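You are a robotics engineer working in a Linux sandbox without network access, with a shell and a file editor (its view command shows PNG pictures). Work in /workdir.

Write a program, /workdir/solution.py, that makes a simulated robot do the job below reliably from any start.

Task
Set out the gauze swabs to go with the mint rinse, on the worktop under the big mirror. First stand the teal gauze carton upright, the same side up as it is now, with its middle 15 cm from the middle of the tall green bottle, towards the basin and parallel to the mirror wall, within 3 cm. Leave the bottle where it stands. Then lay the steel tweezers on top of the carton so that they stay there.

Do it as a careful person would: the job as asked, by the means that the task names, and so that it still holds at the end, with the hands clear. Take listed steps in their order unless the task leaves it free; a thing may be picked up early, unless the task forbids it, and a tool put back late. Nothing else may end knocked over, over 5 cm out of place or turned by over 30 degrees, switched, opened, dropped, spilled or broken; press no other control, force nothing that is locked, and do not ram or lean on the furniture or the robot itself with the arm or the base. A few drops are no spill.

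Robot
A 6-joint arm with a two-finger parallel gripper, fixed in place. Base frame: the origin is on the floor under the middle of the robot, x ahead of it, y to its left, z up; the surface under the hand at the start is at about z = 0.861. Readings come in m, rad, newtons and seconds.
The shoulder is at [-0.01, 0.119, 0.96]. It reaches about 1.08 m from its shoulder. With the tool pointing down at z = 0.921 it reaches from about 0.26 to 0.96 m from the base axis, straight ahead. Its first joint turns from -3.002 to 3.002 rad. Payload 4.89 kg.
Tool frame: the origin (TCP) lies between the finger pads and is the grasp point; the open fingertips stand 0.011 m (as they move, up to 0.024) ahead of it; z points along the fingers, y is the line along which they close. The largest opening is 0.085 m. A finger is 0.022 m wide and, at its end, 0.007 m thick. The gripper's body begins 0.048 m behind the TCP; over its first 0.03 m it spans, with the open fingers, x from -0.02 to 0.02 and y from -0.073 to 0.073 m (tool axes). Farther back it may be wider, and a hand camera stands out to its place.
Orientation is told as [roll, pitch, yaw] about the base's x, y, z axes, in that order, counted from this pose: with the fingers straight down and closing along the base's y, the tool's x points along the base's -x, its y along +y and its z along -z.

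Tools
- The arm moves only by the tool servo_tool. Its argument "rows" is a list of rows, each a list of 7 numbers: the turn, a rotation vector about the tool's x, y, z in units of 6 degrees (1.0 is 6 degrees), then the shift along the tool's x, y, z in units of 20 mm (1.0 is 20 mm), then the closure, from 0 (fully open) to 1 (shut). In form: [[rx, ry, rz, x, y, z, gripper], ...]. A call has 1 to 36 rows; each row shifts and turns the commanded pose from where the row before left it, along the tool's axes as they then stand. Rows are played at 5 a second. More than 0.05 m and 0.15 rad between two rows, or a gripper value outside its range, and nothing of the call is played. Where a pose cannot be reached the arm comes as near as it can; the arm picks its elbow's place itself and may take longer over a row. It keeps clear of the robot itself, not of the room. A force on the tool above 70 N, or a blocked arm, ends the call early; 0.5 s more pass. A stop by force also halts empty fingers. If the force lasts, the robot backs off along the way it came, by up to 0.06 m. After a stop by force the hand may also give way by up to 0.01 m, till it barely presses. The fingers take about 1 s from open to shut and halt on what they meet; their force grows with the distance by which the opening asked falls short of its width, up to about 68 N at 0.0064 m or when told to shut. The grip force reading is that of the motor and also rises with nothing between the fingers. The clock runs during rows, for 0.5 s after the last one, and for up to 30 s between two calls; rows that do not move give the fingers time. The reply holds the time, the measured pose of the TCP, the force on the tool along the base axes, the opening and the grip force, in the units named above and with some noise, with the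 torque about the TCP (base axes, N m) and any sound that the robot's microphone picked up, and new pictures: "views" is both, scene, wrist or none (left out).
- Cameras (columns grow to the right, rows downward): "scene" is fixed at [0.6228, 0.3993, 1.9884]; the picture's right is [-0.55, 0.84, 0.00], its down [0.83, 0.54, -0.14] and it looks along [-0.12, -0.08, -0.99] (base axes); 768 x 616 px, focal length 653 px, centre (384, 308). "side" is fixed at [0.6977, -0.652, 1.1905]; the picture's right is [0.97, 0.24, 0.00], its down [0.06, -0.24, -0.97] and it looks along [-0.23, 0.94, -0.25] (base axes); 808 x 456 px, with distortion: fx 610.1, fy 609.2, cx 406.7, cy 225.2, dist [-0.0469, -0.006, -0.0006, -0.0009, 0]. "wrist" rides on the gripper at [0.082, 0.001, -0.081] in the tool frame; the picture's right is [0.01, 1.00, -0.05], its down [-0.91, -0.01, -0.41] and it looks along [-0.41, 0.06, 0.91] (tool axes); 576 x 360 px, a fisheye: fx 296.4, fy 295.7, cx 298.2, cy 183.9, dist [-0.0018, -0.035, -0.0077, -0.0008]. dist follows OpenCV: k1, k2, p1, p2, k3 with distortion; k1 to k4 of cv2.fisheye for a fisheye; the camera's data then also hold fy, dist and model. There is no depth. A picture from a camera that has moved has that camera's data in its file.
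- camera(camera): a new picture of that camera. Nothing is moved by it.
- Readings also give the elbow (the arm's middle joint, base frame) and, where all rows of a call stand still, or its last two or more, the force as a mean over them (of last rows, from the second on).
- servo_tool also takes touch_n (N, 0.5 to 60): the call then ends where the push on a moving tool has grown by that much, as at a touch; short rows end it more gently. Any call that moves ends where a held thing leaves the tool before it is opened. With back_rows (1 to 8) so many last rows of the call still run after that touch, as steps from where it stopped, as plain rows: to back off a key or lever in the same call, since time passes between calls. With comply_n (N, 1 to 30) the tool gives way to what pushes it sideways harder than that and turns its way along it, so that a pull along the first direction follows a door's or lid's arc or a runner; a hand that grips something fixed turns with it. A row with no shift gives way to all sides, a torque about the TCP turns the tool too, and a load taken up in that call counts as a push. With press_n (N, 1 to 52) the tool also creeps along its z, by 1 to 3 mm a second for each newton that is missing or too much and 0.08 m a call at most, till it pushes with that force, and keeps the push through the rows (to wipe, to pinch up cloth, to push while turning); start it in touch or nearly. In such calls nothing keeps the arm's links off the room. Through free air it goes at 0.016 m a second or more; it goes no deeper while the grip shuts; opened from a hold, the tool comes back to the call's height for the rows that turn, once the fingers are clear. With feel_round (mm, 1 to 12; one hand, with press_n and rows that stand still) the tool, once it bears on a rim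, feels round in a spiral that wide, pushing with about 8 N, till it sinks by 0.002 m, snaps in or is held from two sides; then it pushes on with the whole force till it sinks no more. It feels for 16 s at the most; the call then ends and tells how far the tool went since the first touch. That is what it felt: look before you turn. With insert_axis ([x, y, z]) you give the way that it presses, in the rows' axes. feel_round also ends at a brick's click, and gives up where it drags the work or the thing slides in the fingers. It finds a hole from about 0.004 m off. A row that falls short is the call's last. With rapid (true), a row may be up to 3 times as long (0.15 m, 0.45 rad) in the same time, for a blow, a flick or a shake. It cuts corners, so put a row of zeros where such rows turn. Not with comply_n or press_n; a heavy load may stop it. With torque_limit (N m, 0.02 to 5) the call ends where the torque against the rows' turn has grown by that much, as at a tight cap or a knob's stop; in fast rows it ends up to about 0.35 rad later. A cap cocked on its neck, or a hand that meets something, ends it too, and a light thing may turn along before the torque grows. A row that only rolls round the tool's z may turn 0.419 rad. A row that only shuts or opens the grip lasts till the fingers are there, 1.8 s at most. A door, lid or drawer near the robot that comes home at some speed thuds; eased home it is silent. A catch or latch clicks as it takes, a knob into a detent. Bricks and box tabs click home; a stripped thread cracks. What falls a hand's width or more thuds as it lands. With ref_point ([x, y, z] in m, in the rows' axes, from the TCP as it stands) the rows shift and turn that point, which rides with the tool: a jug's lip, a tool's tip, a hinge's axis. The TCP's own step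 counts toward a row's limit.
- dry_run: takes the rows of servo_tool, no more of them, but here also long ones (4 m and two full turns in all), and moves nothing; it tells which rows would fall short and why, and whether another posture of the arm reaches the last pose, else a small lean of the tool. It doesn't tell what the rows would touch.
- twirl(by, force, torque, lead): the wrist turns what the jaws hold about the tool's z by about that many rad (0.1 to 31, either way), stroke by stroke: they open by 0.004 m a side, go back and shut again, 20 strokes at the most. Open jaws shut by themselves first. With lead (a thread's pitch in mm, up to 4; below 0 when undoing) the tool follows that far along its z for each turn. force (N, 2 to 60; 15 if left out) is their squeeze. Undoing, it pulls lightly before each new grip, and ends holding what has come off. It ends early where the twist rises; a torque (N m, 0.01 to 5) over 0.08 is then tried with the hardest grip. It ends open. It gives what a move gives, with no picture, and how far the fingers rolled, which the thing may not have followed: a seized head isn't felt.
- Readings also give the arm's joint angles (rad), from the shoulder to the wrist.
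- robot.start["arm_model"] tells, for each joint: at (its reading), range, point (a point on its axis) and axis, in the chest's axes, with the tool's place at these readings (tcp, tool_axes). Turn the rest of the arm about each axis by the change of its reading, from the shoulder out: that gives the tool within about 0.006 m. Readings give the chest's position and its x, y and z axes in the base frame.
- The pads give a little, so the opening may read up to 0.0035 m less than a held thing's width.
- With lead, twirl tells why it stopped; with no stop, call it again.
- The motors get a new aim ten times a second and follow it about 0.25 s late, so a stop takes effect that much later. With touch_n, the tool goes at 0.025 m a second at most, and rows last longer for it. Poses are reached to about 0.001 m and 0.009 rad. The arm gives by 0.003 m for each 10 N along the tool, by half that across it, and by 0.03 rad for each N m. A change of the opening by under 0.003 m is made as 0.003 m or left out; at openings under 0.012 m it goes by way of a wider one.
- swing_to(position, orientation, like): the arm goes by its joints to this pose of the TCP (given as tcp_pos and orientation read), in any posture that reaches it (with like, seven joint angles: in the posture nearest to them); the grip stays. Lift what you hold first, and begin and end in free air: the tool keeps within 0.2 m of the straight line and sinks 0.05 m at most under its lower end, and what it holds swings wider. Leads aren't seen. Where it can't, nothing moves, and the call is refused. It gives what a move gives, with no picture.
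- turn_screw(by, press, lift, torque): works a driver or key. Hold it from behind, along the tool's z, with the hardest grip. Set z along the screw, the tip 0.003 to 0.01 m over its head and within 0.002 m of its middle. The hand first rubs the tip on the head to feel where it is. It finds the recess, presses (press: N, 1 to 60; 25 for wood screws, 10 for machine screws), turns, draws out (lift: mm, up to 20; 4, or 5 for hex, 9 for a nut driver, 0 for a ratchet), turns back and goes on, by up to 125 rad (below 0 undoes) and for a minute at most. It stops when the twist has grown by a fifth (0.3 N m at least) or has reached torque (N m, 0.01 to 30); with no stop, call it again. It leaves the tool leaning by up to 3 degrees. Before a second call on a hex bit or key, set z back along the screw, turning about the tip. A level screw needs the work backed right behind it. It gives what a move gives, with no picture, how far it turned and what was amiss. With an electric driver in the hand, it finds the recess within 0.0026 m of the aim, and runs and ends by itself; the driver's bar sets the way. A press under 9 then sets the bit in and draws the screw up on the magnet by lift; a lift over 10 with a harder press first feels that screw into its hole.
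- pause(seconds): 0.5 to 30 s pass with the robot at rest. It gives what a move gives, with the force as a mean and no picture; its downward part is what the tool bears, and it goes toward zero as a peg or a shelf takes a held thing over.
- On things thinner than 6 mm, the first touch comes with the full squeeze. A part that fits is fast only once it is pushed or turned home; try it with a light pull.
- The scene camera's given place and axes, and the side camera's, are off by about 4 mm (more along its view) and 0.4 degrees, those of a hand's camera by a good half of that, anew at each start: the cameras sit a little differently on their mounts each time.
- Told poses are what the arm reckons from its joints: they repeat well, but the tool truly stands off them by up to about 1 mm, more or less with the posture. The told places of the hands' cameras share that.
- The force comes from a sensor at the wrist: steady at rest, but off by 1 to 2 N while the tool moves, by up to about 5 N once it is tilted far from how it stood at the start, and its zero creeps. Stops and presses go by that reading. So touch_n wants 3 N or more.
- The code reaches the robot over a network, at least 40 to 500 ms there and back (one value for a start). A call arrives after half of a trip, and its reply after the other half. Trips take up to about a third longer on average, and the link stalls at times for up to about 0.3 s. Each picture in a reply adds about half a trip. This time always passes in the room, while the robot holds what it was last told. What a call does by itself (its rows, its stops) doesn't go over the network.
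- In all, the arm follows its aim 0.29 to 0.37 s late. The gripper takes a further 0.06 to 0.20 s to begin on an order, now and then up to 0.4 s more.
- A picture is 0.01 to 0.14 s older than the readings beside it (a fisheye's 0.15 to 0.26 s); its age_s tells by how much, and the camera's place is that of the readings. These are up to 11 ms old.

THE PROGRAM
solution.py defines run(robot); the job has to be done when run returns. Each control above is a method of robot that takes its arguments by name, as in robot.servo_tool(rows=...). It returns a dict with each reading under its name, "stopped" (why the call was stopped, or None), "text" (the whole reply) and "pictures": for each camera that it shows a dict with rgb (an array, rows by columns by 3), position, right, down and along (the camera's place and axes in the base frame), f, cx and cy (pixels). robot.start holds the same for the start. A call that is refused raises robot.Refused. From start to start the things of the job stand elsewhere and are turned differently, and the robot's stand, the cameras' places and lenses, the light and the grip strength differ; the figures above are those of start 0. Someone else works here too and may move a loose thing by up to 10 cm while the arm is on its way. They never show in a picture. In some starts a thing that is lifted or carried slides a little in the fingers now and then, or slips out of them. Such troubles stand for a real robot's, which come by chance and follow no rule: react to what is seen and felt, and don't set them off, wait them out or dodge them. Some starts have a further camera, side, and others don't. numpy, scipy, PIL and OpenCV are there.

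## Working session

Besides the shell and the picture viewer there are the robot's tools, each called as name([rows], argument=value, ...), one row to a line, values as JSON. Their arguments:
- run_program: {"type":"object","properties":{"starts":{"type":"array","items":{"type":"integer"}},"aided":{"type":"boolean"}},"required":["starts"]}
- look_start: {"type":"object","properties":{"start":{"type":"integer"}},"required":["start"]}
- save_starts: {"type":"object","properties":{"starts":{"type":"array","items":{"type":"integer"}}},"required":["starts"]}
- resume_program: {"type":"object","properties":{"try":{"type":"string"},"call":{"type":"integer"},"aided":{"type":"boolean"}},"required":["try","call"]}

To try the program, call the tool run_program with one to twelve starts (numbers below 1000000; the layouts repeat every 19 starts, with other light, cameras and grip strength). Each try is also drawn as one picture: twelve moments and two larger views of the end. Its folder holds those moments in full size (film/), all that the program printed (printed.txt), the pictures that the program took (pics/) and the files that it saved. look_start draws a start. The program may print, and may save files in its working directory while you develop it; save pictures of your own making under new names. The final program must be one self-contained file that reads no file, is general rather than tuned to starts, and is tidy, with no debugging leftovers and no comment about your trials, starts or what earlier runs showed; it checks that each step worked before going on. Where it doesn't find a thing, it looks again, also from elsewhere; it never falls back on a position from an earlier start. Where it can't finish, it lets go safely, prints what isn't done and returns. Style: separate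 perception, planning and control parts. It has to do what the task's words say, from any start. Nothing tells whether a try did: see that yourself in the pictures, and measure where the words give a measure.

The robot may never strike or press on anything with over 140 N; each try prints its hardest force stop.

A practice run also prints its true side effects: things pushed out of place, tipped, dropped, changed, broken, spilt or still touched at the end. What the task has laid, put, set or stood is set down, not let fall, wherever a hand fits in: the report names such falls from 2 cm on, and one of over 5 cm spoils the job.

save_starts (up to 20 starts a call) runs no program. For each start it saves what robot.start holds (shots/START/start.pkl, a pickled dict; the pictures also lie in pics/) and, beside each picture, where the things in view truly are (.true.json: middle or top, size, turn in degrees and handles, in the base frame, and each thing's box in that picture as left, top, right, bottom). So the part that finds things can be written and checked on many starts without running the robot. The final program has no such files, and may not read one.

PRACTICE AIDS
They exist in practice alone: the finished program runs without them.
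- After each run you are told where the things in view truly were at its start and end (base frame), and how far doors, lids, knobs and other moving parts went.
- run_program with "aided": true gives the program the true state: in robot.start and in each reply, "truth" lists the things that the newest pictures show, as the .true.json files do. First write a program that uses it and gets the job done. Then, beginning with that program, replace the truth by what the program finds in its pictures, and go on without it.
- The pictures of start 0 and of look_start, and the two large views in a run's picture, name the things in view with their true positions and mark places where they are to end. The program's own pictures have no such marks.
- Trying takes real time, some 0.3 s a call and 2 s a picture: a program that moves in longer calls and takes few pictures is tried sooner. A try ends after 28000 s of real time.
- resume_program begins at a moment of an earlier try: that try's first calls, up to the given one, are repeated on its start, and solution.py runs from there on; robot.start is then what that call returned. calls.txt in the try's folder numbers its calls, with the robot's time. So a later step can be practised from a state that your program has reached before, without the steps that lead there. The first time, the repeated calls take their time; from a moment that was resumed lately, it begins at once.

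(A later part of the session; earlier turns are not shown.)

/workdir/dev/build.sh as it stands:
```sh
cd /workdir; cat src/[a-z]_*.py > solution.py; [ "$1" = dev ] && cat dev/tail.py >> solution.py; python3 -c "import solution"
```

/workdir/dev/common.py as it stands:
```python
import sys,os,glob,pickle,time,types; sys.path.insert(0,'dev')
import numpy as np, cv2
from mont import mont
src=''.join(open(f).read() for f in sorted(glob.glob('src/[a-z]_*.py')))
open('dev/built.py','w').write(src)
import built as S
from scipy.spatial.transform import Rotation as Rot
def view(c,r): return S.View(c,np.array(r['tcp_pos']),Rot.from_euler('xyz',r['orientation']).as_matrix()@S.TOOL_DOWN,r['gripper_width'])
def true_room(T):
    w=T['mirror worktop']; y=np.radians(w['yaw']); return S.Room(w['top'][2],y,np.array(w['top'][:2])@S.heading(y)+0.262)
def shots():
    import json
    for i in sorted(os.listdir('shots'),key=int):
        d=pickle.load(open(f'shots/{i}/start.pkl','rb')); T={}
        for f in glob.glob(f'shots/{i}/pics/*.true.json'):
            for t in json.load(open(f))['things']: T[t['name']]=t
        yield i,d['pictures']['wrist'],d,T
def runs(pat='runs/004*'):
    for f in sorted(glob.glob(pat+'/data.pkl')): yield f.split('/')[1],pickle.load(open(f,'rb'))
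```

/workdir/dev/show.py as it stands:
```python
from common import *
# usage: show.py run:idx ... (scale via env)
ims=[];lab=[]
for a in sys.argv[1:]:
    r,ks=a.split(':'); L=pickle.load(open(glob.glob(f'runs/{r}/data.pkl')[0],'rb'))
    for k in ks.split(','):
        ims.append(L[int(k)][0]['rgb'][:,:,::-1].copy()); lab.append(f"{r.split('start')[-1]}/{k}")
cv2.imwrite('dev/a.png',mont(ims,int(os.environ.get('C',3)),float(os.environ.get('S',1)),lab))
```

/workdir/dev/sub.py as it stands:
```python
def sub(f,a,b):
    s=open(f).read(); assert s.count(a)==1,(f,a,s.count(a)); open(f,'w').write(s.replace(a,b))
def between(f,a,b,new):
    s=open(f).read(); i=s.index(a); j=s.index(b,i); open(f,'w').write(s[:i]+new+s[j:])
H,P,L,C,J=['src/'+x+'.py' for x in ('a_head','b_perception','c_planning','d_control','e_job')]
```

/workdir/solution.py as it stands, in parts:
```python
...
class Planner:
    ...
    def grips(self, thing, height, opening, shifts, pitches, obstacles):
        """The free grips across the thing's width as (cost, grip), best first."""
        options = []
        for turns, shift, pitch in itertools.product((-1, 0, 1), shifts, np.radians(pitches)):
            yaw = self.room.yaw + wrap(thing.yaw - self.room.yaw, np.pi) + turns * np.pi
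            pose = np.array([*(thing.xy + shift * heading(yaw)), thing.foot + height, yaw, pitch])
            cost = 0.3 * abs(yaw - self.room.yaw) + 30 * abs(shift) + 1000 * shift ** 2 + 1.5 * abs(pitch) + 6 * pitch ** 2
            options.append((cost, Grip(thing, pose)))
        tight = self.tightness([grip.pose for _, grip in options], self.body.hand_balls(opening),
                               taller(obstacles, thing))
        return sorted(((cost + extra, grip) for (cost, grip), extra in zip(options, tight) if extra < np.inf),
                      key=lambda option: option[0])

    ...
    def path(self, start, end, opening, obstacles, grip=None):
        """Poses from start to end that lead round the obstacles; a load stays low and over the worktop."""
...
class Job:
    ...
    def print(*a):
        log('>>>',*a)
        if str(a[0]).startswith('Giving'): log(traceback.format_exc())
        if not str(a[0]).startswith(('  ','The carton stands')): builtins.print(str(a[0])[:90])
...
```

run_program(starts=[48,311,405,411,412,416], aided=true)

```text
start 48: the program ran to its end; ended at 192 s after 101 calls; force stops 0; side effects: none; picture: runs/020_start48/film.png
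truly, at the start (base frame, m): gauze box middle [0.558, 0.495, 0.881], turned 1.0 degrees; mirror worktop top [0.614, 0.225, 0.852], turned 1.0 degrees; tweezers middle [0.733, -0.029, 0.855], turned -117.0 degrees; mint rinse bottle middle [0.513, 0.256, 0.946], turned 1.0 degrees; mirror cabinet top drawer middle [0.534, 0.197, 0.706], slid to 0.0313 (shut 0.0, open 0.36)
truly, at the end (base frame, m): gauze box middle [0.517, 0.106, 0.881], turned 1.0 degrees; mirror worktop top [0.614, 0.225, 0.852], turned 1.0 degrees; tweezers middle [0.511, 0.107, 0.915], turned -178.0 degrees; mint rinse bottle middle [0.513, 0.256, 0.946], turned 1.0 degrees; mirror cabinet top drawer middle [0.534, 0.197, 0.706], slid to 0.0313 (shut 0.0, open 0.36)
truly, parts that move: mirror cabinet top drawer slides from 0 (shut) to 360 (open) mm: 31.3 at the start, 31.3 to 31.3 on the way, 31.3 at the end; glass cabinet right door slides from 0 (shut) to 720 (open) mm: 0 at the start, 0 to 0 on the way, 0 at the end; glass cabinet left door slides from 0 (shut) to 720 (open) mm: 0 at the start, 0 to 0 on the way, 0 at the end
Looking again, because the fingers do not have the tweezers between them.
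Done: the carton stands beside the bottle and the tweezers lie on it.

start 311: the program ran to its end; ended at 151 s after 80 calls; force stops 0; side effects: none; picture: runs/020_start311/film.png
truly, at the start (base frame, m): gauze box middle [0.59, 0.45, 0.887], turned -2.0 degrees; mirror worktop top [0.586, 0.206, 0.857], turned -2.0 degrees; tweezers middle [0.467, -0.115, 0.861], turned -168.0 degrees; eugenol dropper bottle middle [0.944, -0.151, 1.186], turned -92.0 degrees; putty catalyst tub middle [0.968, -0.021, 0.948], turned -92.0 degrees; bur stand middle [0.941, -0.231, 1.17], turned -92.0 degrees
truly, at the end (base frame, m): gauze box middle [0.717, 0.295, 0.887], turned -2.0 degrees; mirror worktop top [0.586, 0.206, 0.857], turned -2.0 degrees; tweezers middle [0.712, 0.291, 0.921], turned 178.0 degrees; mint rinse bottle middle [0.721, 0.441, 0.952], turned -2.0 degrees; glove box middle [0.96, 0.349, 1.183], turned -92.0 degrees; glass cabinet left door middle [0.87, 0.536, 1.022], slid to 0.0 (shut 0.0, open 0.72); putty base tub middle [0.976, 0.219, 0.948], turned -92.0 degrees; polishing paste tub middle [0.98, 0.348, 0.933], turned -92.0 degrees; bond dropper bottle middle [0.965, 0.509, 1.186], turned -92.0 degrees; alcohol bottle middle [0.984, 0.488, 0.98], turned -92.0 degrees; saline bottle middle [0.968, 0.599, 1.223], turned -92.0 degrees; gum gel bottle middle [0.987, 0.568, 0.968], turned -92.0 degrees; putty catalyst tub middle [0.968, -0.021, 0.948], turned -92.0 degrees
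truly, parts that move: glass cabinet left door slides from 0 (shut) to 720 (open) mm: 0 at the start, 0 to 0 on the way, 0 at the end; mirror cabinet top drawer slides from 0 (shut) to 360 (open) mm: 27.6 at the start, 27.6 to 27.6 on the way, 27.6 at the end; corner cabinet top drawer slides from 0 (shut) to 360 (open) mm: 0 at the start, 0 to 0 on the way, 0 at the end; mirror cabinet second drawer slides from 0 (shut) to 360 (open) mm: 0 at the start, 0 to 0 on the way, 0 at the end; corner cabinet second drawer slides from 0 (shut) to 360 (open) mm: 38.6 at the start, 38.6 to 38.6 on the way, 38.6 at the end; hygiene trolley top drawer slides from 0 (shut) to 310 (open) mm: 0 at the start, 0 to 0 on the way, 0 at the end; hygiene trolley fourth drawer slides from 0 (shut) to 310 (open) mm: 0 at the start, 0 to 0 on the way, 0 at the end; glass cabinet right door slides from 0 (shut) to 720 (open) mm: 0 at the start, 0 to 0 on the way, 0 at the end
Done: the carton stands beside the bottle and the tweezers lie on it.

start 405: the program ran to its end; ended at 237 s after 124 calls; force stops 0; side effects: none; picture: runs/020_start405/film.png
truly, at the start (base frame, m): gauze box middle [0.418, 0.626, 0.884], turned 5.0 degrees; mirror worktop top [0.628, 0.276, 0.854], turned 5.0 degrees; tweezers middle [0.757, 0.031, 0.858], turned 97.0 degrees; x-ray sensor middle [0.624, -0.286, 0.858], turned 5.0 degrees; sensor lead middle [0.62, -0.29, 0.857]
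truly, at the end (base frame, m): gauze box middle [0.845, -0.012, 0.884], turned 5.0 degrees; mirror worktop top [0.628, 0.276, 0.854], turned 5.0 degrees; tweezers middle [0.829, -0.016, 0.918], turned -178.0 degrees; mint rinse bottle middle [0.829, 0.135, 0.949], turned 5.0 degrees; eugenol dropper bottle middle [1.024, -0.038, 1.183], turned -85.0 degrees; bur stand middle [1.03, -0.118, 1.167], turned -85.0 degrees; glass cabinet right door middle [0.958, -0.225, 1.019], slid to 0.0 (shut 0.0, open 0.72); mask box middle [1.048, -0.086, 0.947], turned -85.0 degrees; putty catalyst tub middle [1.033, 0.093, 0.945], turned -85.0 degrees; bond dropper bottle middle [1.037, -0.197, 1.183], turned -85.0 degrees; primer dropper bottle middle [1.042, -0.257, 1.183], turned -85.0 degrees; x-ray sensor middle [0.624, -0.286, 0.858], turned 5.0 degrees; putty base tub middle [1.064, -0.285, 0.945], turned -85.0 degrees; sensor lead middle [0.62, -0.29, 0.857]; putty base tub middle [1.013, 0.333, 0.945], turned -85.0 degrees
truly, parts that move: corner cabinet top drawer slides from 0 (shut) to 360 (open) mm: 0 at the start, 0 to 0 on the way, 0 at the end; mirror cabinet top drawer slides from 0 (shut) to 360 (open) mm: 0 at the start, 0 to 0 on the way, 0 at the end; glass cabinet left door slides from 0 (shut) to 720 (open) mm: 0 at the start, 0 to 0 on the way, 0 at the end; corner cabinet second drawer slides from 0 (shut) to 360 (open) mm: 0 at the start, 0 to 0 on the way, 0 at the end; mirror cabinet second drawer slides from 0 (shut) to 360 (open) mm: 0 at the start, 0 to 0 on the way, 0 at the end; glass cabinet right door slides from 0 (shut) to 720 (open) mm: 0 at the start, 0 to 0 on the way, 0 at the end; hygiene trolley top drawer slides from 0 (shut) to 310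 (open) mm: 0 at the start, 0 to 0 on the way, 0 at the end; hygiene trolley fourth drawer slides from 0 (shut) to 310 (open) mm: 0 at the start, 0 to 0 on the way, 0 at the end
Looking again, because the carton slid in the fingers.
Done: the carton stands beside the bottle and the tweezers lie on it.

start 411: the program ran to its end; ended at 162 s after 85 calls; force stops 0; side effects: none; picture: runs/020_start411/film.png
truly, at the start (base frame, m): gauze box middle [0.837, 0.268, 0.883], turned -5.0 degrees; mirror worktop top [0.634, 0.105, 0.853], turned -5.0 degrees; tweezers middle [0.746, -0.288, 0.857], turned -68.0 degrees; x-ray sensor middle [0.533, -0.448, 0.857], turned -5.0 degrees; sensor lead middle [0.529, -0.45, 0.856]
truly, at the end (base frame, m): gauze box middle [0.499, 0.051, 0.883], turned -5.0 degrees; mirror worktop top [0.634, 0.105, 0.853], turned -5.0 degrees; tweezers middle [0.502, 0.048, 0.917], turned -6.0 degrees; mint rinse bottle middle [0.508, 0.2, 0.948], turned -5.0 degrees
truly, parts that move: glass cabinet left door slides from 0 (shut) to 720 (open) mm: 0 at the start, 0 to 0 on the way, 0 at the end; glass cabinet right door slides from 0 (shut) to 720 (open) mm: 0 at the start, 0 to 0 on the way, 0 at the end; setting timer button slides from 0 (shut) to 3 (open) mm: -0 at the start, -0 to -0 on the way, -0 at the end
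Done: the carton stands beside the bottle and the tweezers lie on it.

start 412: the program ran to its end; ended at 243 s after 100 calls; force stops 0; side effects: none; picture: runs/020_start412/film.png
truly, at the start (base frame, m): gauze box middle [0.753, 0.463, 0.894], turned 5.0 degrees; mirror worktop top [0.646, 0.215, 0.864], turned 5.0 degrees; tweezers middle [0.874, -0.139, 0.868], turned 46.0 degrees
truly, at the end (base frame, m): gauze box middle [0.705, -0.05, 0.894], turned 5.0 degrees; mirror worktop top [0.646, 0.215, 0.864], turned 5.0 degrees; tweezers middle [0.707, -0.054, 0.928], turned 4.0 degrees; mint rinse bottle middle [0.692, 0.105, 0.959], turned 5.0 degrees; eugenol dropper bottle middle [1.041, -0.1, 1.193], turned -85.0 degrees; glass cabinet right door middle [0.975, -0.288, 1.029], slid to 0.0 (shut 0.0, open 0.72); bur stand middle [1.048, -0.18, 1.176], turned -85.0 degrees; mask box middle [1.065, -0.149, 0.957], turned -85.0 degrees; bond dropper bottle middle [1.054, -0.26, 1.193], turned -85.0 degrees; sensor lead middle [0.65, -0.384, 0.867]; x-ray sensor middle [0.656, -0.385, 0.867], turned 48.0 degrees; putty catalyst tub middle [1.074, 0.074, 0.954], turned -46.0 degrees; primer dropper bottle middle [1.059, -0.32, 1.193], turned -85.0 degrees
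truly, parts that move: hygiene trolley top drawer slides from 0 (shut) to 310 (open) mm: 0 at the start, 0 to 0 on the way, 0 at the end; glass cabinet right door slides from 0 (shut) to 720 (open) mm: 0 at the start, 0 to 0 on the way, 0 at the end; glass cabinet left door slides from 0 (shut) to 720 (open) mm: 0 at the start, 0 to 0 on the way, 0 at the end
Looking again, because the hand no longer finds the carton under it.
Done: the carton stands beside the bottle and the tweezers lie on it.

start 416: the program ran to its end; ended at 178 s after 87 calls; force stops 0; side effects: none; picture: runs/020_start416/film.png
truly, at the start (base frame, m): gauze box middle [0.699, 0.584, 0.886], turned -3.0 degrees; mirror worktop top [0.583, 0.2, 0.856], turned -3.0 degrees; tweezers middle [0.403, -0.175, 0.86], turned 56.0 degrees; mint rinse bottle middle [0.481, 0.332, 0.951], turned -3.0 degrees
truly, at the end (base frame, m): gauze box middle [0.479, 0.183, 0.886], turned -2.0 degrees; mirror worktop top [0.583, 0.2, 0.856], turned -3.0 degrees; tweezers middle [0.48, 0.184, 0.92], turned -2.0 degrees; mint rinse bottle middle [0.481, 0.332, 0.951], turned -3.0 degrees; mirror cabinet top drawer middle [0.464, 0.178, 0.71], slid to 0.0689 (shut 0.0, open 0.36); root file box middle [0.353, 0.251, 0.68], turned -89.0 degrees
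truly, parts that move: glass cabinet left door slides from 0 (shut) to 720 (open) mm: 0 at the start, 0 to 0 on the way, 0 at the end; glass cabinet right door slides from 0 (shut) to 720 (open) mm: 0 at the start, 0 to 0 on the way, 0 at the end; mirror cabinet top drawer slides from 0 (shut) to 360 (open) mm: 68.9 at the start, 68.9 to 68.9 on the way, 68.9 at the end; mirror cabinet second drawer slides from 0 (shut) to 360 (open) mm: 0 at the start, 0 to 0 on the way, 0 at the end; corner cabinet top drawer slides from 0 (shut) to 360 (open) mm: 55.6 at the start, 55.6 to 55.6 on the way, 55.6 at the end
Done: the carton stands beside the bottle and the tweezers lie on it.
```

```bash
cd /workdir && for r in runs/020*; do grep -A7 cshift $r/log.txt | grep "a0.0606\|a0.05" | sed 's/.*\] a//' | cut -c1-21 | sed -n '2p;4p' | tr '\n' ';'; echo; done; grep -B1 -A8 "no longer finds" runs/020_start412/log.txt | grep LOOK | cut -d'|' -f1,3; grep -B16 -A8 "do not have" runs/020_start48/log.txt | grep LOOK | cut -d'|' -f1,4
cp -r src dev/src_dbg; sed -i '/^DBG = False$/d; /DBG.* and print/d' src/b_perception.py; bash dev/build.sh; grep -c DBG solution.py; awk 'length>120{print FILENAME": "FNR": "length}' src/*.py; wc -l solution.py; python3 -m pyflakes solution.py 2>&1 | head; python3 - <<'E'
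import ast,re
s=open('/workdir/solution.py').read(); t=ast.parse(s)
names={n.name for n in ast.walk(t) if isinstance(n,(ast.FunctionDef,ast.ClassDef))}|{n.id for n in ast.walk(t) if isinstance(n,ast.Name) and isinstance(n.ctx,ast.Store)}|{n.attr for n in ast.walk(t) if isinstance(n,ast.Attribute) and isinstance(n.ctx,ast.Store)}
print('used once:',[n for n in names if len(re.findall(r'\b'+n+r'\b',s))<2])
print(re.findall(r'\n{4,}.*',s), [m.start() for m in re.finditer(r'[^\n]\n{1,2}# ---.*\n# [A-Z]',s)])
E
```

```text
0.0606 w0.0611 g0.0  ;0.0568 w0.0592 g11.6 ;
0.0606 w0.0607 g0.0  ;0.0568 w0.0593 g9.2  ;
0.0606 w0.0613 g0.0  ;0.0568 w0.0591 g11.6 ;
0.0606 w0.0612 g0.0  ;0.0568 w0.0588 g10.3 ;
0.0606 w0.0611 g0.2  ;0.0568 w0.0595 g8.0  ;
0.0606 w0.0611 g0.2  ;0.0568 w0.0589 g12.0 ;
LOOK 8 | c - ([0.719, 0.388, 0.894] 3.0 0) 
LOOK 9 | c [0.721 0.382] 363 ([0.719, 0.388, 0.894] 3.0 0) 
LOOK 10 | c - ([0.719, 0.388, 0.894] 3.0 0) 
LOOK 15 | t [ 0.733 -0.025] 64 ([0.733, -0.029, 0.855] -117.0 0)
LOOK 16 | t [ 0.733 -0.026] 63 ([0.733, -0.029, 0.855] -117.0 0)
LOOK 17 | t [ 0.733 -0.025] 64 ([0.733, -0.029, 0.855] -117.0 0)
LOOK 19 | t - ([0.687, -0.106, 0.855] -118.0 0)
0
src/c_planning.py: 174: 123
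1343 solution.py
python3.13: No module named pyflakes
used once: []
[] []
```

```bash
cd /workdir && grep -B1 "LOOK \(9\|10\|11\|12\|13\) " runs/020_start412/log.txt | grep -v "^--" | cut -c1-125;  S=0.75 python3 dev/show.py 020_start412:10,11 020_start48:19
```

```text
  t87.6 n1 ['wrist'] [ 0.742  0.45   1.115  0.077 -0.004] F[0.4, 0.7, 0.4] a0.0850 w0.0852 g0.1  
LOOK 9 | b - ([0.692, 0.105, 0.959] 5.0 0) | c [0.721 0.382] 363 ([0.719, 0.388, 0.894] 3.0 0) | t - ([0.874, -0.139, 0.868] 
  t94.2 n1 ['wrist'] [ 0.698  0.101  1.113  0.087 -0.002] F[0.6, 1.0, 0.7] a0.0850 w0.0852 g0.1  
LOOK 10 | b [0.7   0.101] 0 ([0.692, 0.105, 0.959] 5.0 0) | c - ([0.719, 0.388, 0.894] 3.0 0) | t - ([0.874, -0.139, 0.868] 4
  t100.0 n1 ['wrist'] [ 0.826 -0.152  1.112  0.087  0.005] F[0.0, 0.7, 0.8] a0.0850 w0.0852 g0.0  
LOOK 11 | b [0.697 0.1  ] 0 ([0.692, 0.105, 0.959] 5.0 0) | c - ([0.719, 0.388, 0.894] 3.0 0) | t [ 0.872 -0.149] -136 ([0.87
  t109.2 n1 ['wrist'] [ 0.723  0.382  1.116  0.049 -0.004] F[0.3, -0.4, 1.1] a0.0850 w0.0852 g0.1  
LOOK 12 | b [0.694 0.099] 0 ([0.692, 0.105, 0.959] 5.0 0) | c [0.721 0.383] 2 ([0.719, 0.388, 0.894] 3.0 0) | t - ([0.874, -0
  t113.8 n1 ['wrist'] [0.72  0.383 0.959 0.031 0.005] F[0.1, 0.0, 0.9] a0.0850 w0.0852 g0.1  
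LOOK 13 | b - ([0.692, 0.105, 0.959] 5.0 0) | c [0.721 0.384] 3 ([0.719, 0.388, 0.894] 3.0 0) | t - ([0.874, -0.139, 0.868] 4
```

View /workdir/dev/a.png

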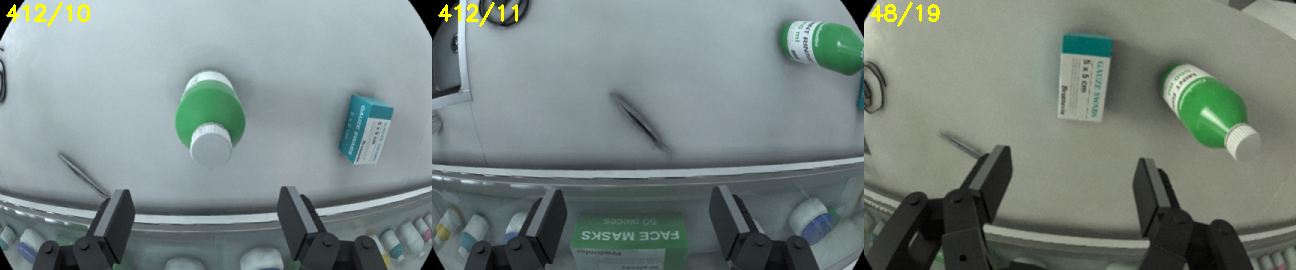

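```bash
cd /workdir && cat > dev/e26.py <<'E'
import sys; sys.path.insert(0,'dev')
from sub import *
sub(L,'''            cost = 0.3 * abs(yaw - self.room.yaw) + 30 * abs(shift) + 1000 * shift ** 2 + 1.5 * abs(pitch) + 6 * pitch ** 2
''','''            cost = (0.3 * abs(yaw - self.room.yaw) + 30 * abs(shift) + 1000 * shift ** 2
                    + 1.5 * abs(pitch) + 6 * pitch ** 2)
''')
E
python3 dev/e26.py; bash dev/build.sh; grep -n "DBG\|truth\|pickle\|open(" solution.py; grep -n "print(" solution.py | grep -v label_print | cut -c1-110; tail -4 solution.py; md5sum solution.py; python3 -c "print([(s,s%19) for s in range(7100,7119)])"
```

```text
1053:                        print("Done: the carton stands beside the bottle and the tweezers lie on it.")
1056:                    print(f"Looking again, because {trouble}.")
1059:            print(f"Giving up, because {error}.")
1062:        print("Not done: " + "; ".join(STEPS[self.steps_done:]) + ".")
1080:        print(f"The carton stands {miss * 1000:.0f} mm from its goal.")


def run(robot):
    Job(robot).run()
db78b79dfa68f5e625409f5165ade901  solution.py
[(7100, 13), (7101, 14), (7102, 15), (7103, 16), (7104, 17), (7105, 18), (7106, 0), (7107, 1), (7108, 2), (7109, 3), (7110, 4), (7111, 5), (7112, 6), (7113, 7), (7114, 8), (7115, 9), (7116, 10), (7117, 11), (7118, 12)]
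```

run_program(starts=[7100,7101,7102,7103,7104,7105,7106,7107,7108,7109])

```text
start 7100: the program ran to its end; ended at 254 s after 139 calls; force stops 0; side effects: none; picture: runs/021_start7100/film.png
truly, at the start (base frame, m): gauze box middle [0.753, 0.463, 0.894], turned 5.0 degrees; mirror worktop top [0.646, 0.215, 0.864], turned 5.0 degrees; tweezers middle [0.874, -0.139, 0.868], turned 46.0 degrees; mint rinse bottle middle [0.692, 0.105, 0.959], turned 5.0 degrees
truly, at the end (base frame, m): gauze box middle [0.702, -0.04, 0.894], turned 5.0 degrees; mirror worktop top [0.646, 0.215, 0.864], turned 5.0 degrees; tweezers middle [0.702, -0.038, 0.932], turned 5.0 degrees; mint rinse bottle middle [0.692, 0.105, 0.959], turned 5.0 degrees; eugenol dropper bottle middle [1.041, -0.1, 1.193], turned -85.0 degrees; bur stand middle [1.048, -0.18, 1.176], turned -85.0 degrees; glass cabinet right door middle [0.975, -0.287, 1.029], slid to 0.0 (shut 0.0, open 0.72); mask box middle [1.065, -0.148, 0.957], turned -85.0 degrees; putty catalyst tub middle [1.074, 0.074, 0.954], turned -46.0 degrees; bond dropper bottle middle [1.054, -0.26, 1.193], turned -85.0 degrees; sensor lead middle [0.65, -0.386, 0.867]; x-ray sensor middle [0.664, -0.395, 0.867], turned 73.0 degrees
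truly, parts that move: glass cabinet left door slides from 0 (shut) to 720 (open) mm: 0 at the start, 0 to 0 on the way, 0 at the end; corner cabinet top drawer slides from 0 (shut) to 360 (open) mm: 0 at the start, 0 to 0 on the way, 0 at the end; mirror cabinet top drawer slides from 0 (shut) to 360 (open) mm: 0 at the start, 0 to 0 on the way, 0 at the end; glass cabinet right door slides from 0 (shut) to 720 (open) mm: 0 at the start, 0 to 0 on the way, 0 at the end; setting timer button slides from 0 (shut) to 3 (open) mm: -0 at the start, -0 to -0 on the way, -0 at the end; mirror cabinet second drawer slides from 0 (shut) to 360 (open) mm: 0 at the start, 0 to 0 on the way, 0 at the end; hygiene trolley top drawer slides from 0 (shut) to 310 (open) mm: 0 at the start, 0 to 0 on the way, 0 at the end; hygiene trolley fourth drawer slides from 0 (shut) to 310 (open) mm: 0 at the start, 0 to 0 on the way, 0 at the end
Looking again, because the carton slid in the fingers.
The carton stands 5 mm from its goal.
Looking again, because a move fell short (stopped in row 11: the held thing left the tool).
The carton stands 5 mm from its goal.
The carton stands 5 mm from its goal.
Done: the carton stands beside the bottle and the tweezers lie on it.

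start 7101: the program ran to its end; ended at 236 s after 137 calls; force stops 0; side effects: none; picture: runs/021_start7101/film.png
truly, at the start (base frame, m): gauze box middle [0.582, 0.566, 0.89], turned 6.0 degrees; mirror worktop top [0.557, 0.238, 0.86], turned 6.0 degrees; tweezers middle [0.637, -0.079, 0.864], turned 116.0 degrees
truly, at the end (base frame, m): gauze box middle [0.762, 0.127, 0.89], turned 6.0 degrees; mirror worktop top [0.557, 0.238, 0.86], turned 6.0 degrees; tweezers middle [0.742, 0.128, 0.924], turned -175.0 degrees; mint rinse bottle middle [0.743, 0.274, 0.955], turned 6.0 degrees; putty catalyst tub middle [0.965, 0.063, 0.95], turned -84.0 degrees; eugenol dropper bottle middle [0.958, -0.068, 1.189], turned -84.0 degrees; putty base tub middle [0.941, 0.302, 0.95], turned -84.0 degrees; glove box middle [0.908, 0.429, 1.186], turned -84.0 degrees; bur stand middle [0.966, -0.148, 1.172], turned -84.0 degrees; glass cabinet left door middle [0.806, 0.489, 1.025], slid to 0.1143 (shut 0.0, open 0.72); mask box middle [0.983, -0.116, 0.953], turned -84.0 degrees; polishing paste tub middle [0.928, 0.431, 0.935], turned -84.0 degrees; glass cabinet right door middle [0.896, -0.257, 1.025], slid to 0.0 (shut 0.0, open 0.72); bond dropper bottle middle [0.974, -0.227, 1.189], turned -84.0 degrees
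truly, parts that move: glass cabinet left door slides from 0 (shut) to 720 (open) mm: 114.3 at the start, 114.3 to 114.3 on the way, 114.3 at the end; mirror cabinet top drawer slides from 0 (shut) to 360 (open) mm: 0 at the start, 0 to 0 on the way, 0 at the end; hygiene trolley top drawer slides from 0 (shut) to 310 (open) mm: 0 at the start, 0 to 0 on the way, 0 at the end; mirror cabinet second drawer slides from 0 (shut) to 360 (open) mm: 0 at the start, 0 to 0 on the way, 0 at the end; hygiene trolley fourth drawer slides from 0 (shut) to 310 (open) mm: 0 at the start, 0 to 0 on the way, 0 at the end; corner cabinet top drawer slides from 0 (shut) to 360 (open) mm: 0 at the start, 0 to 0 on the way, 0 at the end; glass cabinet right door slides from 0 (shut) to 720 (open) mm: 0 at the start, 0 to 0 on the way, 0 at the end
Looking again, because the carton slid in the fingers.
The carton stands 3 mm from its goal.
Looking again, because a move fell short (stopped in row 6: the held thing left the tool).
The carton stands 3 mm from its goal.
The carton stands 2 mm from its goal.
Done: the carton stands beside the bottle and the tweezers lie on it.

start 7102: the program ran to its end; ended at 163 s after 81 calls; force stops 0; side effects: none; picture: runs/021_start7102/film.png
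truly, at the start (base frame, m): gauze box middle [0.628, 0.485, 0.896], turned 3.0 degrees; mirror worktop top [0.632, 0.19, 0.866], turned 3.0 degrees; tweezers middle [0.506, 0.099, 0.87], turned -11.0 degrees
truly, at the end (base frame, m): gauze box middle [0.763, 0.203, 0.896], turned 3.0 degrees; mirror worktop top [0.632, 0.19, 0.866], turned 3.0 degrees; tweezers middle [0.764, 0.204, 0.93], turned 3.0 degrees; mint rinse bottle middle [0.755, 0.352, 0.961], turned 3.0 degrees; glove box middle [0.993, 0.363, 1.192], turned -87.0 degrees; putty base tub middle [1.019, 0.234, 0.957], turned -87.0 degrees; glass cabinet left door middle [0.891, 0.482, 1.031], slid to 0.0605 (shut 0.0, open 0.72); polishing paste tub middle [1.013, 0.364, 0.942], turned -87.0 degrees; putty catalyst tub middle [1.031, -0.005, 0.957], turned -87.0 degrees; bond dropper bottle middle [0.985, 0.523, 1.195], turned -87.0 degrees; alcohol bottle middle [1.006, 0.504, 0.989], turned -87.0 degrees; eugenol dropper bottle middle [1.018, -0.136, 1.195], turned -87.0 degrees; mirror cabinet top drawer middle [0.585, 0.161, 0.72], slid to 0.0 (shut 0.0, open 0.36)
truly, parts that move: glass cabinet left door slides from 0 (shut) to 720 (open) mm: 60.5 at the start, 60.5 to 60.5 on the way, 60.5 at the end; hygiene trolley top drawer slides from 0 (shut) to 310 (open) mm: 0 at the start, 0 to 0 on the way, 0 at the end; glass cabinet right door slides from 0 (shut) to 720 (open) mm: 0 at the start, 0 to 0 on the way, 0 at the end; hygiene trolley fourth drawer slides from 0 (shut) to 310 (open) mm: 0 at the start, 0 to 0 on the way, 0 at the end; mirror cabinet top drawer slides from 0 (shut) to 360 (open) mm: 0 at the start, 0 to 0 on the way, 0 at the end; hygiene trolley third drawer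 slides from 0 (shut) to 310 (open) mm: 0 at the start, 0 to 0 on the way, 0 at the end; corner cabinet top drawer slides from 0 (shut) to 360 (open) mm: 55.8 at the start, 55.8 to 55.8 on the way, 55.8 at the end; corner cabinet second drawer slides from 0 (shut) to 360 (open) mm: 30.3 at the start, 30.3 to 30.3 on the way, 30.3 at the end
The carton stands 1 mm from its goal.
The carton stands 1 mm from its goal.
Done: the carton stands beside the bottle and the tweezers lie on it.

start 7103: the program ran to its end; ended at 177 s after 88 calls; force stops 0; side effects: none; picture: runs/021_start7103/film.png
truly, at the start (base frame, m): gauze box middle [0.457, 0.565, 0.89], turned -3.0 degrees; mirror worktop top [0.608, 0.19, 0.86], turned -3.0 degrees; tweezers middle [0.43, -0.112, 0.864], turned 105.0 degrees; mint rinse bottle middle [0.432, 0.189, 0.955], turned -3.0 degrees
truly, at the end (base frame, m): gauze box middle [0.426, 0.041, 0.89], turned -3.0 degrees; mirror worktop top [0.608, 0.19, 0.86], turned -3.0 degrees; tweezers middle [0.426, 0.041, 0.924], turned 178.0 degrees; mint rinse bottle middle [0.432, 0.189, 0.955], turned -3.0 degrees
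truly, parts that move: glass cabinet right door slides from 0 (shut) to 720 (open) mm: 0 at the start, 0 to 0 on the way, 0 at the end; corner cabinet top drawer slides from 0 (shut) to 360 (open) mm: 35.6 at the start, 35.6 to 35.6 on the way, 35.6 at the end; glass cabinet left door slides from 0 (shut) to 720 (open) mm: 0 at the start, 0 to 0 on the way, 0 at the end; hygiene trolley top drawer slides from 0 (shut) to 310 (open) mm: 0 at the start, 0 to 0 on the way, 0 at the end; mirror cabinet second drawer slides from 0 (shut) to 360 (open) mm: 0 at the start, 0 to 0 on the way, 0 at the end; hygiene trolley fourth drawer slides from 0 (shut) to 310 (open) mm: 0 at the start, 0 to 0 on the way, 0 at the end
The carton stands 1 mm from its goal.
The carton stands 2 mm from its goal.
Done: the carton stands beside the bottle and the tweezers lie on it.

start 7104: the program ran to its end; ended at 227 s after 122 calls; force stops 0; side effects: none; picture: runs/021_start7104/film.png
truly, at the start (base frame, m): gauze box middle [0.7, 0.584, 0.886], turned -3.0 degrees; mirror worktop top [0.583, 0.2, 0.856], turned -3.0 degrees; tweezers middle [0.403, -0.175, 0.86], turned 56.0 degrees; mint rinse bottle middle [0.481, 0.331, 0.951], turned -3.0 degrees; corner cabinet top drawer middle [0.491, 0.479, 0.71], slid to 0.0556 (shut 0.0, open 0.36); dam clamp middle [0.362, 0.423, 0.679], turned -93.0 degrees
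truly, at the end (base frame, m): gauze box middle [0.487, 0.183, 0.886], turned -3.0 degrees; mirror worktop top [0.583, 0.2, 0.856], turned -3.0 degrees; tweezers middle [0.485, 0.185, 0.92], turned -3.0 degrees; mint rinse bottle middle [0.481, 0.331, 0.951], turned -3.0 degrees; mirror cabinet top drawer middle [0.464, 0.178, 0.71], slid to 0.0689 (shut 0.0, open 0.36)
truly, parts that move: corner cabinet top drawer slides from 0 (shut) to 360 (open) mm: 55.6 at the start, 55.6 to 55.6 on the way, 55.6 at the end; glass cabinet left door slides from 0 (shut) to 720 (open) mm: 0 at the start, 0 to 0 on the way, 0 at the end; glass cabinet right door slides from 0 (shut) to 720 (open) mm: 0 at the start, 0 to 0 on the way, 0 at the end; mirror cabinet top drawer slides from 0 (shut) to 360 (open) mm: 68.9 at the start, 68.9 to 68.9 on the way, 68.9 at the end
Looking again, because things are no longer where they were.
Looking again, because the carton slid in the fingers.
Looking again, because the carton slid in the fingers.
The carton stands 11 mm from its goal.
The carton stands 10 mm from its goal.
Done: the carton stands beside the bottle and the tweezers lie on it.

start 7105: the program ran to its end; ended at 301 s after 137 calls; force stops 0; side effects: none; picture: runs/021_start7105/film.png
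truly, at the start (base frame, m): gauze box middle [0.578, 0.615, 0.89], turned 4.0 degrees; mirror worktop top [0.564, 0.234, 0.86], turned 4.0 degrees; tweezers middle [0.482, -0.142, 0.864], turned -19.0 degrees; mint rinse bottle middle [0.662, 0.317, 0.955], turned 4.0 degrees; glass cabinet right door middle [0.877, -0.15, 1.025], slid to 0.1237 (shut 0.0, open 0.72); eugenol dropper bottle middle [0.954, -0.087, 1.189], turned -86.0 degrees
truly, at the end (base frame, m): gauze box middle [0.675, 0.168, 0.89], turned 3.0 degrees; mirror worktop top [0.564, 0.234, 0.86], turned 4.0 degrees; tweezers middle [0.676, 0.169, 0.924], turned 3.0 degrees; mint rinse bottle middle [0.662, 0.317, 0.955], turned 4.0 degrees; putty base tub middle [0.951, 0.283, 0.951], turned -86.0 degrees; putty catalyst tub middle [0.966, 0.044, 0.951], turned -86.0 degrees; glove box middle [0.923, 0.412, 1.186], turned -86.0 degrees; eugenol dropper bottle middle [0.954, -0.087, 1.189], turned -86.0 degrees; glass cabinet right door middle [0.877, -0.15, 1.025], slid to 0.1237 (shut 0.0, open 0.72); polishing paste tub middle [0.943, 0.413, 0.936], turned -86.0 degrees; bur stand middle [0.959, -0.167, 1.173], turned -86.0 degrees; mirror cabinet top drawer middle [0.465, 0.201, 0.715], slid to 0.0528 (shut 0.0, open 0.36)
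truly, parts that move: glass cabinet right door slides from 0 (shut) to 720 (open) mm: 123.7 at the start, 123.7 to 123.7 on the way, 123.7 at the end; glass cabinet left door slides from 0 (shut) to 720 (open) mm: 0 at the start, 0 to 0 on the way, 0 at the end; corner cabinet top drawer slides from 0 (shut) to 360 (open) mm: 0 at the start, 0 to 0 on the way, 0 at the end; mirror cabinet top drawer slides from 0 (shut) to 360 (open) mm: 52.8 at the start, 52.8 to 52.8 on the way, 52.8 at the end; corner cabinet second drawer slides from 0 (shut) to 360 (open) mm: 0 at the start, 0 to 0 on the way, 0 at the end; mirror cabinet second drawer slides from 0 (shut) to 360 (open) mm: 0 at the start, 0 to 0 on the way, 0 at the end; hygiene trolley top drawer slides from 0 (shut) to 310 (open) mm: 0 at the start, 0 to 0 on the way, 0 at the end; hygiene trolley fourth drawer slides from 0 (shut) to 310 (open) mm: 0 at the start, 0 to 0 on the way, 0 at the end
Looking again, because the hand no longer finds the carton under it.
Looking again, because the fingers got no steady hold of the carton.
The carton stands 1 mm from its goal.
Looking again, because a move fell short (stopped in row 6: the held thing left the tool).
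The carton stands 1 mm from its goal.
The carton stands 1 mm from its goal.
Done: the carton stands beside the bottle and the tweezers lie on it.

start 7106: the program ran to its end; ended at 182 s after 94 calls; force stops 0; side effects: none; picture: runs/021_start7106/film.png
truly, at the start (base frame, m): gauze box middle [0.419, 0.56, 0.891], turned 7.0 degrees; mirror worktop top [0.582, 0.289, 0.861], turned 7.0 degrees; tweezers middle [0.605, 0.039, 0.865], turned 146.0 degrees; mint rinse bottle middle [0.682, 0.499, 0.956], turned 7.0 degrees
truly, at the end (base frame, m): gauze box middle [0.699, 0.348, 0.891], turned 6.0 degrees; mirror worktop top [0.582, 0.289, 0.861], turned 7.0 degrees; tweezers middle [0.697, 0.346, 0.925], turned -174.0 degrees; mint rinse bottle middle [0.682, 0.499, 0.956], turned 7.0 degrees; glove box middle [0.931, 0.486, 1.187], turned -83.0 degrees; putty base tub middle [0.966, 0.359, 0.952], turned -83.0 degrees; polishing paste tub middle [0.951, 0.488, 0.937], turned -83.0 degrees; glass cabinet left door middle [0.815, 0.658, 1.026], slid to 0.0 (shut 0.0, open 0.72); bond dropper bottle middle [0.913, 0.645, 1.19], turned -83.0 degrees; alcohol bottle middle [0.935, 0.627, 0.984], turned -83.0 degrees; putty catalyst tub middle [0.994, 0.121, 0.952], turned -83.0 degrees
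truly, parts that move: glass cabinet left door slides from 0 (shut) to 720 (open) mm: 0 at the start, 0 to 0 on the way, 0 at the end; glass cabinet right door slides from 0 (shut) to 720 (open) mm: 0 at the start, 0 to 0 on the way, 0 at the end; setting timer button slides from 0 (shut) to 3 (open) mm: -0 at the start, -0 to -0 on the way, -0 at the end; surgery basin tap turns from 0 (shut) to 60 (open) degrees: 0 at the start, 0 to 0 on the way, 0 at the end
The carton stands 3 mm from its goal.
The carton stands 4 mm from its goal.
Done: the carton stands beside the bottle and the tweezers lie on it.

start 7107: the program ran to its end; ended at 170 s after 83 calls; force stops 0; side effects: none; picture: runs/021_start7107/film.png
truly, at the start (base frame, m): gauze box middle [0.734, 0.431, 0.888], turned 3.0 degrees; mirror worktop top [0.625, 0.265, 0.858], turned 3.0 degrees; tweezers middle [0.581, 0.026, 0.862], turned 5.0 degrees; mint rinse bottle middle [0.684, 0.281, 0.953], turned 3.0 degrees; eugenol dropper bottle middle [1.014, -0.058, 1.187], turned -87.0 degrees
truly, at the end (base frame, m): gauze box middle [0.693, 0.129, 0.888], turned 3.0 degrees; mirror worktop top [0.625, 0.265, 0.858], turned 3.0 degrees; tweezers middle [0.693, 0.131, 0.922], turned 3.0 degrees; mint rinse bottle middle [0.684, 0.281, 0.953], turned 3.0 degrees; putty catalyst tub middle [1.026, 0.073, 0.948], turned -87.0 degrees; eugenol dropper bottle middle [1.014, -0.058, 1.187], turned -87.0 degrees; putty base tub middle [1.012, 0.313, 0.948], turned -87.0 degrees; mirror cabinet top drawer middle [0.578, 0.235, 0.712], slid to 0.0 (shut 0.0, open 0.36); bur stand middle [1.018, -0.138, 1.17], turned -87.0 degrees; glove box middle [0.984, 0.441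, 1.184], turned -87.0 degrees; glass cabinet left door middle [0.884, 0.516, 1.023], slid to 0.1029 (shut 0.0, open 0.72); mask box middle [1.036, -0.106, 0.951], turned -87.0 degrees
truly, parts that move: glass cabinet left door slides from 0 (shut) to 720 (open) mm: 102.9 at the start, 102.9 to 102.9 on the way, 102.9 at the end; corner cabinet top drawer slides from 0 (shut) to 360 (open) mm: 0 at the start, 0 to 0 on the way, 0 at the end; mirror cabinet top drawer slides from 0 (shut) to 360 (open) mm: 0 at the start, 0 to 0 on the way, 0 at the end; mirror cabinet second drawer slides from 0 (shut) to 360 (open) mm: 0 at the start, 0 to 0 on the way, 0 at the end; hygiene trolley top drawer slides from 0 (shut) to 310 (open) mm: 0 at the start, 0 to 0 on the way, 0 at the end; hygiene trolley fourth drawer slides from 0 (shut) to 310 (open) mm: 0 at the start, 0 to 0 on the way, 0 at the end; glass cabinet right door slides from 0 (shut) to 720 (open) mm: 0 at the start, 0 to 0 on the way, 0 at the end
The carton stands 6 mm from its goal.
The carton stands 6 mm from its goal.
Done: the carton stands beside the bottle and the tweezers lie on it.

start 7108: the program ran to its end; ended at 175 s after 88 calls; force stops 0; side effects: none; picture: runs/021_start7108/film.png
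truly, at the start (base frame, m): gauze box middle [0.488, 0.439, 0.883], turned 7.0 degrees; mirror worktop top [0.618, 0.31, 0.853], turned 7.0 degrees; tweezers middle [0.55, 0.175, 0.857], turned 32.0 degrees; sensor lead middle [0.618, -0.278, 0.856]; x-ray sensor middle [0.617, -0.284, 0.857], turned -9.0 degrees; glass cabinet right door middle [0.967, -0.179, 1.018], slid to 0.0 (shut 0.0, open 0.72)
truly, at the end (base frame, m): gauze box middle [0.637, 0.322, 0.883], turned 7.0 degrees; tweezers middle [0.64, 0.321, 0.917], turned 8.0 degrees; mint rinse bottle middle [0.615, 0.474, 0.948], turned 7.0 degrees; glove box middle [0.966, 0.507, 1.179], turned -83.0 degrees; putty base tub middle [1.001, 0.381, 0.944], turned -83.0 degrees; mirror cabinet top drawer middle [0.573, 0.277, 0.708], slid to 0.0 (shut 0.0, open 0.36); glass cabinet left door middle [0.849, 0.679, 1.018], slid to 0.0 (shut 0.0, open 0.72); polishing paste tub middle [0.986, 0.51, 0.929], turned -83.0 degrees
truly, parts that move: glass cabinet right door slides from 0 (shut) to 720 (open) mm: 0 at the start, 0 to 0 on the way, 0 at the end; hygiene trolley top drawer slides from 0 (shut) to 310 (open) mm: 0 at the start, 0 to 0 on the way, 0 at the end; hygiene trolley fourth drawer slides from 0 (shut) to 310 (open) mm: 0 at the start, 0 to 0 on the way, 0 at the end; mirror cabinet top drawer slides from 0 (shut) to 360 (open) mm: 0 at the start, 0 to 0 on the way, 0 at the end; hygiene trolley third drawer slides from 0 (shut) to 310 (open) mm: 0 at the start, 0 to 0 on the way, 0 at the end; corner cabinet top drawer slides from 0 (shut) to 360 (open) mm: 0 at the start, 0 to 0 on the way, 0 at the end; glass cabinet left door slides from 0 (shut) to 720 (open) mm: 0 at the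 start, 0 to 0 on the way, 0 at the end; corner cabinet second drawer slides from 0 (shut) to 360 (open) mm: 0 at the start, 0 to 0 on the way, 0 at the end
The carton stands 3 mm from its goal.
The carton stands 4 mm from its goal.
Done: the carton stands beside the bottle and the tweezers lie on it.

start 7109: the program ran to its end; ended at 171 s after 80 calls; force stops 0; side effects: none; picture: runs/021_start7109/film.png
truly, at the start (base frame, m): gauze box middle [0.571, 0.331, 0.9], turned 0.0 degrees; mirror worktop top [0.636, 0.166, 0.87], turned 0.0 degrees; tweezers middle [0.668, -0.165, 0.874], turned -45.0 degrees; mint rinse bottle middle [0.674, 0.154, 0.965], turned 0.0 degrees
truly, at the end (base frame, m): gauze box middle [0.675, 0.004, 0.9], turned 0.0 degrees; mirror worktop top [0.636, 0.166, 0.87], turned 0.0 degrees; tweezers middle [0.677, 0.003, 0.934], turned 0.0 degrees; mint rinse bottle middle [0.674, 0.154, 0.965], turned 0.0 degrees; eugenol dropper bottle middle [1.006, -0.178, 1.199], turned -90.0 degrees; putty base tub middle [0.985, 0.217, 0.96], turned -32.0 degrees; putty catalyst tub middle [1.049, -0.065, 0.96], turned -129.0 degrees; mirror cabinet top drawer middle [0.588, 0.139, 0.724], slid to 0.0 (shut 0.0, open 0.36); bur stand middle [1.007, -0.258, 1.182], turned -90.0 degrees
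truly, parts that move: mirror cabinet top drawer slides from 0 (shut) to 360 (open) mm: 0 at the start, 0 to 0 on the way, 0 at the end; hygiene trolley top drawer slides from 0 (shut) to 310 (open) mm: 0 at the start, 0 to 0 on the way, 0 at the end; mirror cabinet second drawer slides from 0 (shut) to 360 (open) mm: 53.1 at the start, 53.1 to 53.1 on the way, 53.1 at the end; hygiene trolley fourth drawer slides from 0 (shut) to 310 (open) mm: 0 at the start, 0 to 0 on the way, 0 at the end; glass cabinet left door slides from 0 (shut) to 720 (open) mm: 0 at the start, 0 to 0 on the way, 0 at the end; corner cabinet top drawer slides from 0 (shut) to 360 (open) mm: 27.6 at the start, 27.6 to 27.6 on the way, 27.6 at the end; glass cabinet right door slides from 0 (shut) to 720 (open) mm: 0 at the start, 0 to 0 on the way, 0 at the end; hygiene trolley third drawer slides from 0 (shut) to 310 (open) mm: 0 at the start, 0 to 0 on the way, 0 at the end
The carton stands 1 mm from its goal.
The carton stands 2 mm from its goal.
Done: the carton stands beside the bottle and the tweezers lie on it.
```

```bash
cd /workdir && md5sum solution.py && cat > dev/measure.py <<'E'
import numpy as np
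def check(rows):
    for s,yaw,z0,b,c,t in rows:
        a=np.radians(yaw); goal=np.array(b)+0.15*np.array([np.sin(a),-np.cos(a)])
        print(s,'carton off goal %.0f mm, height %.0f; tweezers off middle %.0f mm, height %.0f'%(1000*np.linalg.norm(goal-c[:2]),1000*(c[2]-z0),1000*np.linalg.norm(np.subtract(t[:2],c[:2])),1000*(t[2]-z0)))
if __name__=='__main__': check([
(7100,5,.864,(.692,.105),(.702,-.04,.894),(.702,-.038,.932)),(7101,6,.86,(.743,.274),(.762,.127,.89),(.742,.128,.924)),
(7102,3,.866,(.755,.352),(.763,.203,.896),(.764,.204,.93)),(7103,-3,.86,(.432,.189),(.426,.041,.89),(.426,.041,.924)),
(7104,-3,.856,(.481,.331),(.487,.183,.886),(.485,.185,.92)),(7105,4,.86,(.662,.317),(.675,.168,.89),(.676,.169,.924)),
(7106,7,.861,(.682,.499),(.699,.348,.891),(.697,.346,.925)),(7107,3,.858,(.684,.281),(.693,.129,.888),(.693,.131,.922)),
(7108,7,.853,(.615,.474),(.637,.322,.883),(.64,.321,.917)),(7109,0,.87,(.674,.154),(.675,.004,.9),(.677,.003,.934))])
E
python3 dev/measure.py; sed -n 42,56p runs/021_start7105/calls.txt | cut -c1-170; ls runs/021_start7105/pics | grep png | tr '\n' ' ' | cut -c1-500
```

```text
db78b79dfa68f5e625409f5165ade901  solution.py
7100 carton off goal 5 mm, height 30; tweezers off middle 2 mm, height 68
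7101 carton off goal 4 mm, height 30; tweezers off middle 20 mm, height 64
7102 carton off goal 1 mm, height 30; tweezers off middle 1 mm, height 64
7103 carton off goal 3 mm, height 30; tweezers off middle 0 mm, height 64
7104 carton off goal 14 mm, height 30; tweezers off middle 3 mm, height 64
7105 carton off goal 3 mm, height 30; tweezers off middle 1 mm, height 64
7106 carton off goal 2 mm, height 30; tweezers off middle 3 mm, height 64
7107 carton off goal 2 mm, height 30; tweezers off middle 2 mm, height 64
7108 carton off goal 5 mm, height 30; tweezers off middle 3 mm, height 64
7109 carton off goal 1 mm, height 30; tweezers off middle 2 mm, height 64
42 100.7 s servo_tool
43 102.3 s servo_tool
44 104.5 s servo_tool
45 106.4 s servo_tool
46 109.7 s servo_tool
47 111.0 s servo_tool
48 113.5 s servo_tool
49 114.7 s servo_tool
50 118.0 s servo_tool
51 119.3 s servo_tool
52 121.7 s servo_tool
53 124.8 s servo_tool
54 126.1 s servo_tool
55 128.2 s servo_tool
56 130.1 s servo_tool
000_scene.png 000_side.png 000_wrist.png 003_wrist.png 006_wrist.png 008_wrist.png 013_wrist.png 025_wrist.png 027_wrist.png 030_wrist.png 034_wrist.png 037_wrist.png 040_wrist.png 042_wrist.png 046_wrist.png 049_wrist.png 053_wrist.png 063_wrist.png 066_wrist.png 069_wrist.png 073_wrist.png 081_wrist.png 084_wrist.png 086_wrist.png 089_wrist.png 091_wrist.png 094_wrist.png 103_wrist.png 106_wrist.png 109_wrist.png 112_wrist.png 120_wrist.png 126_wrist.png 133_wrist.png 135_wrist.png 139_wrist.p
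```

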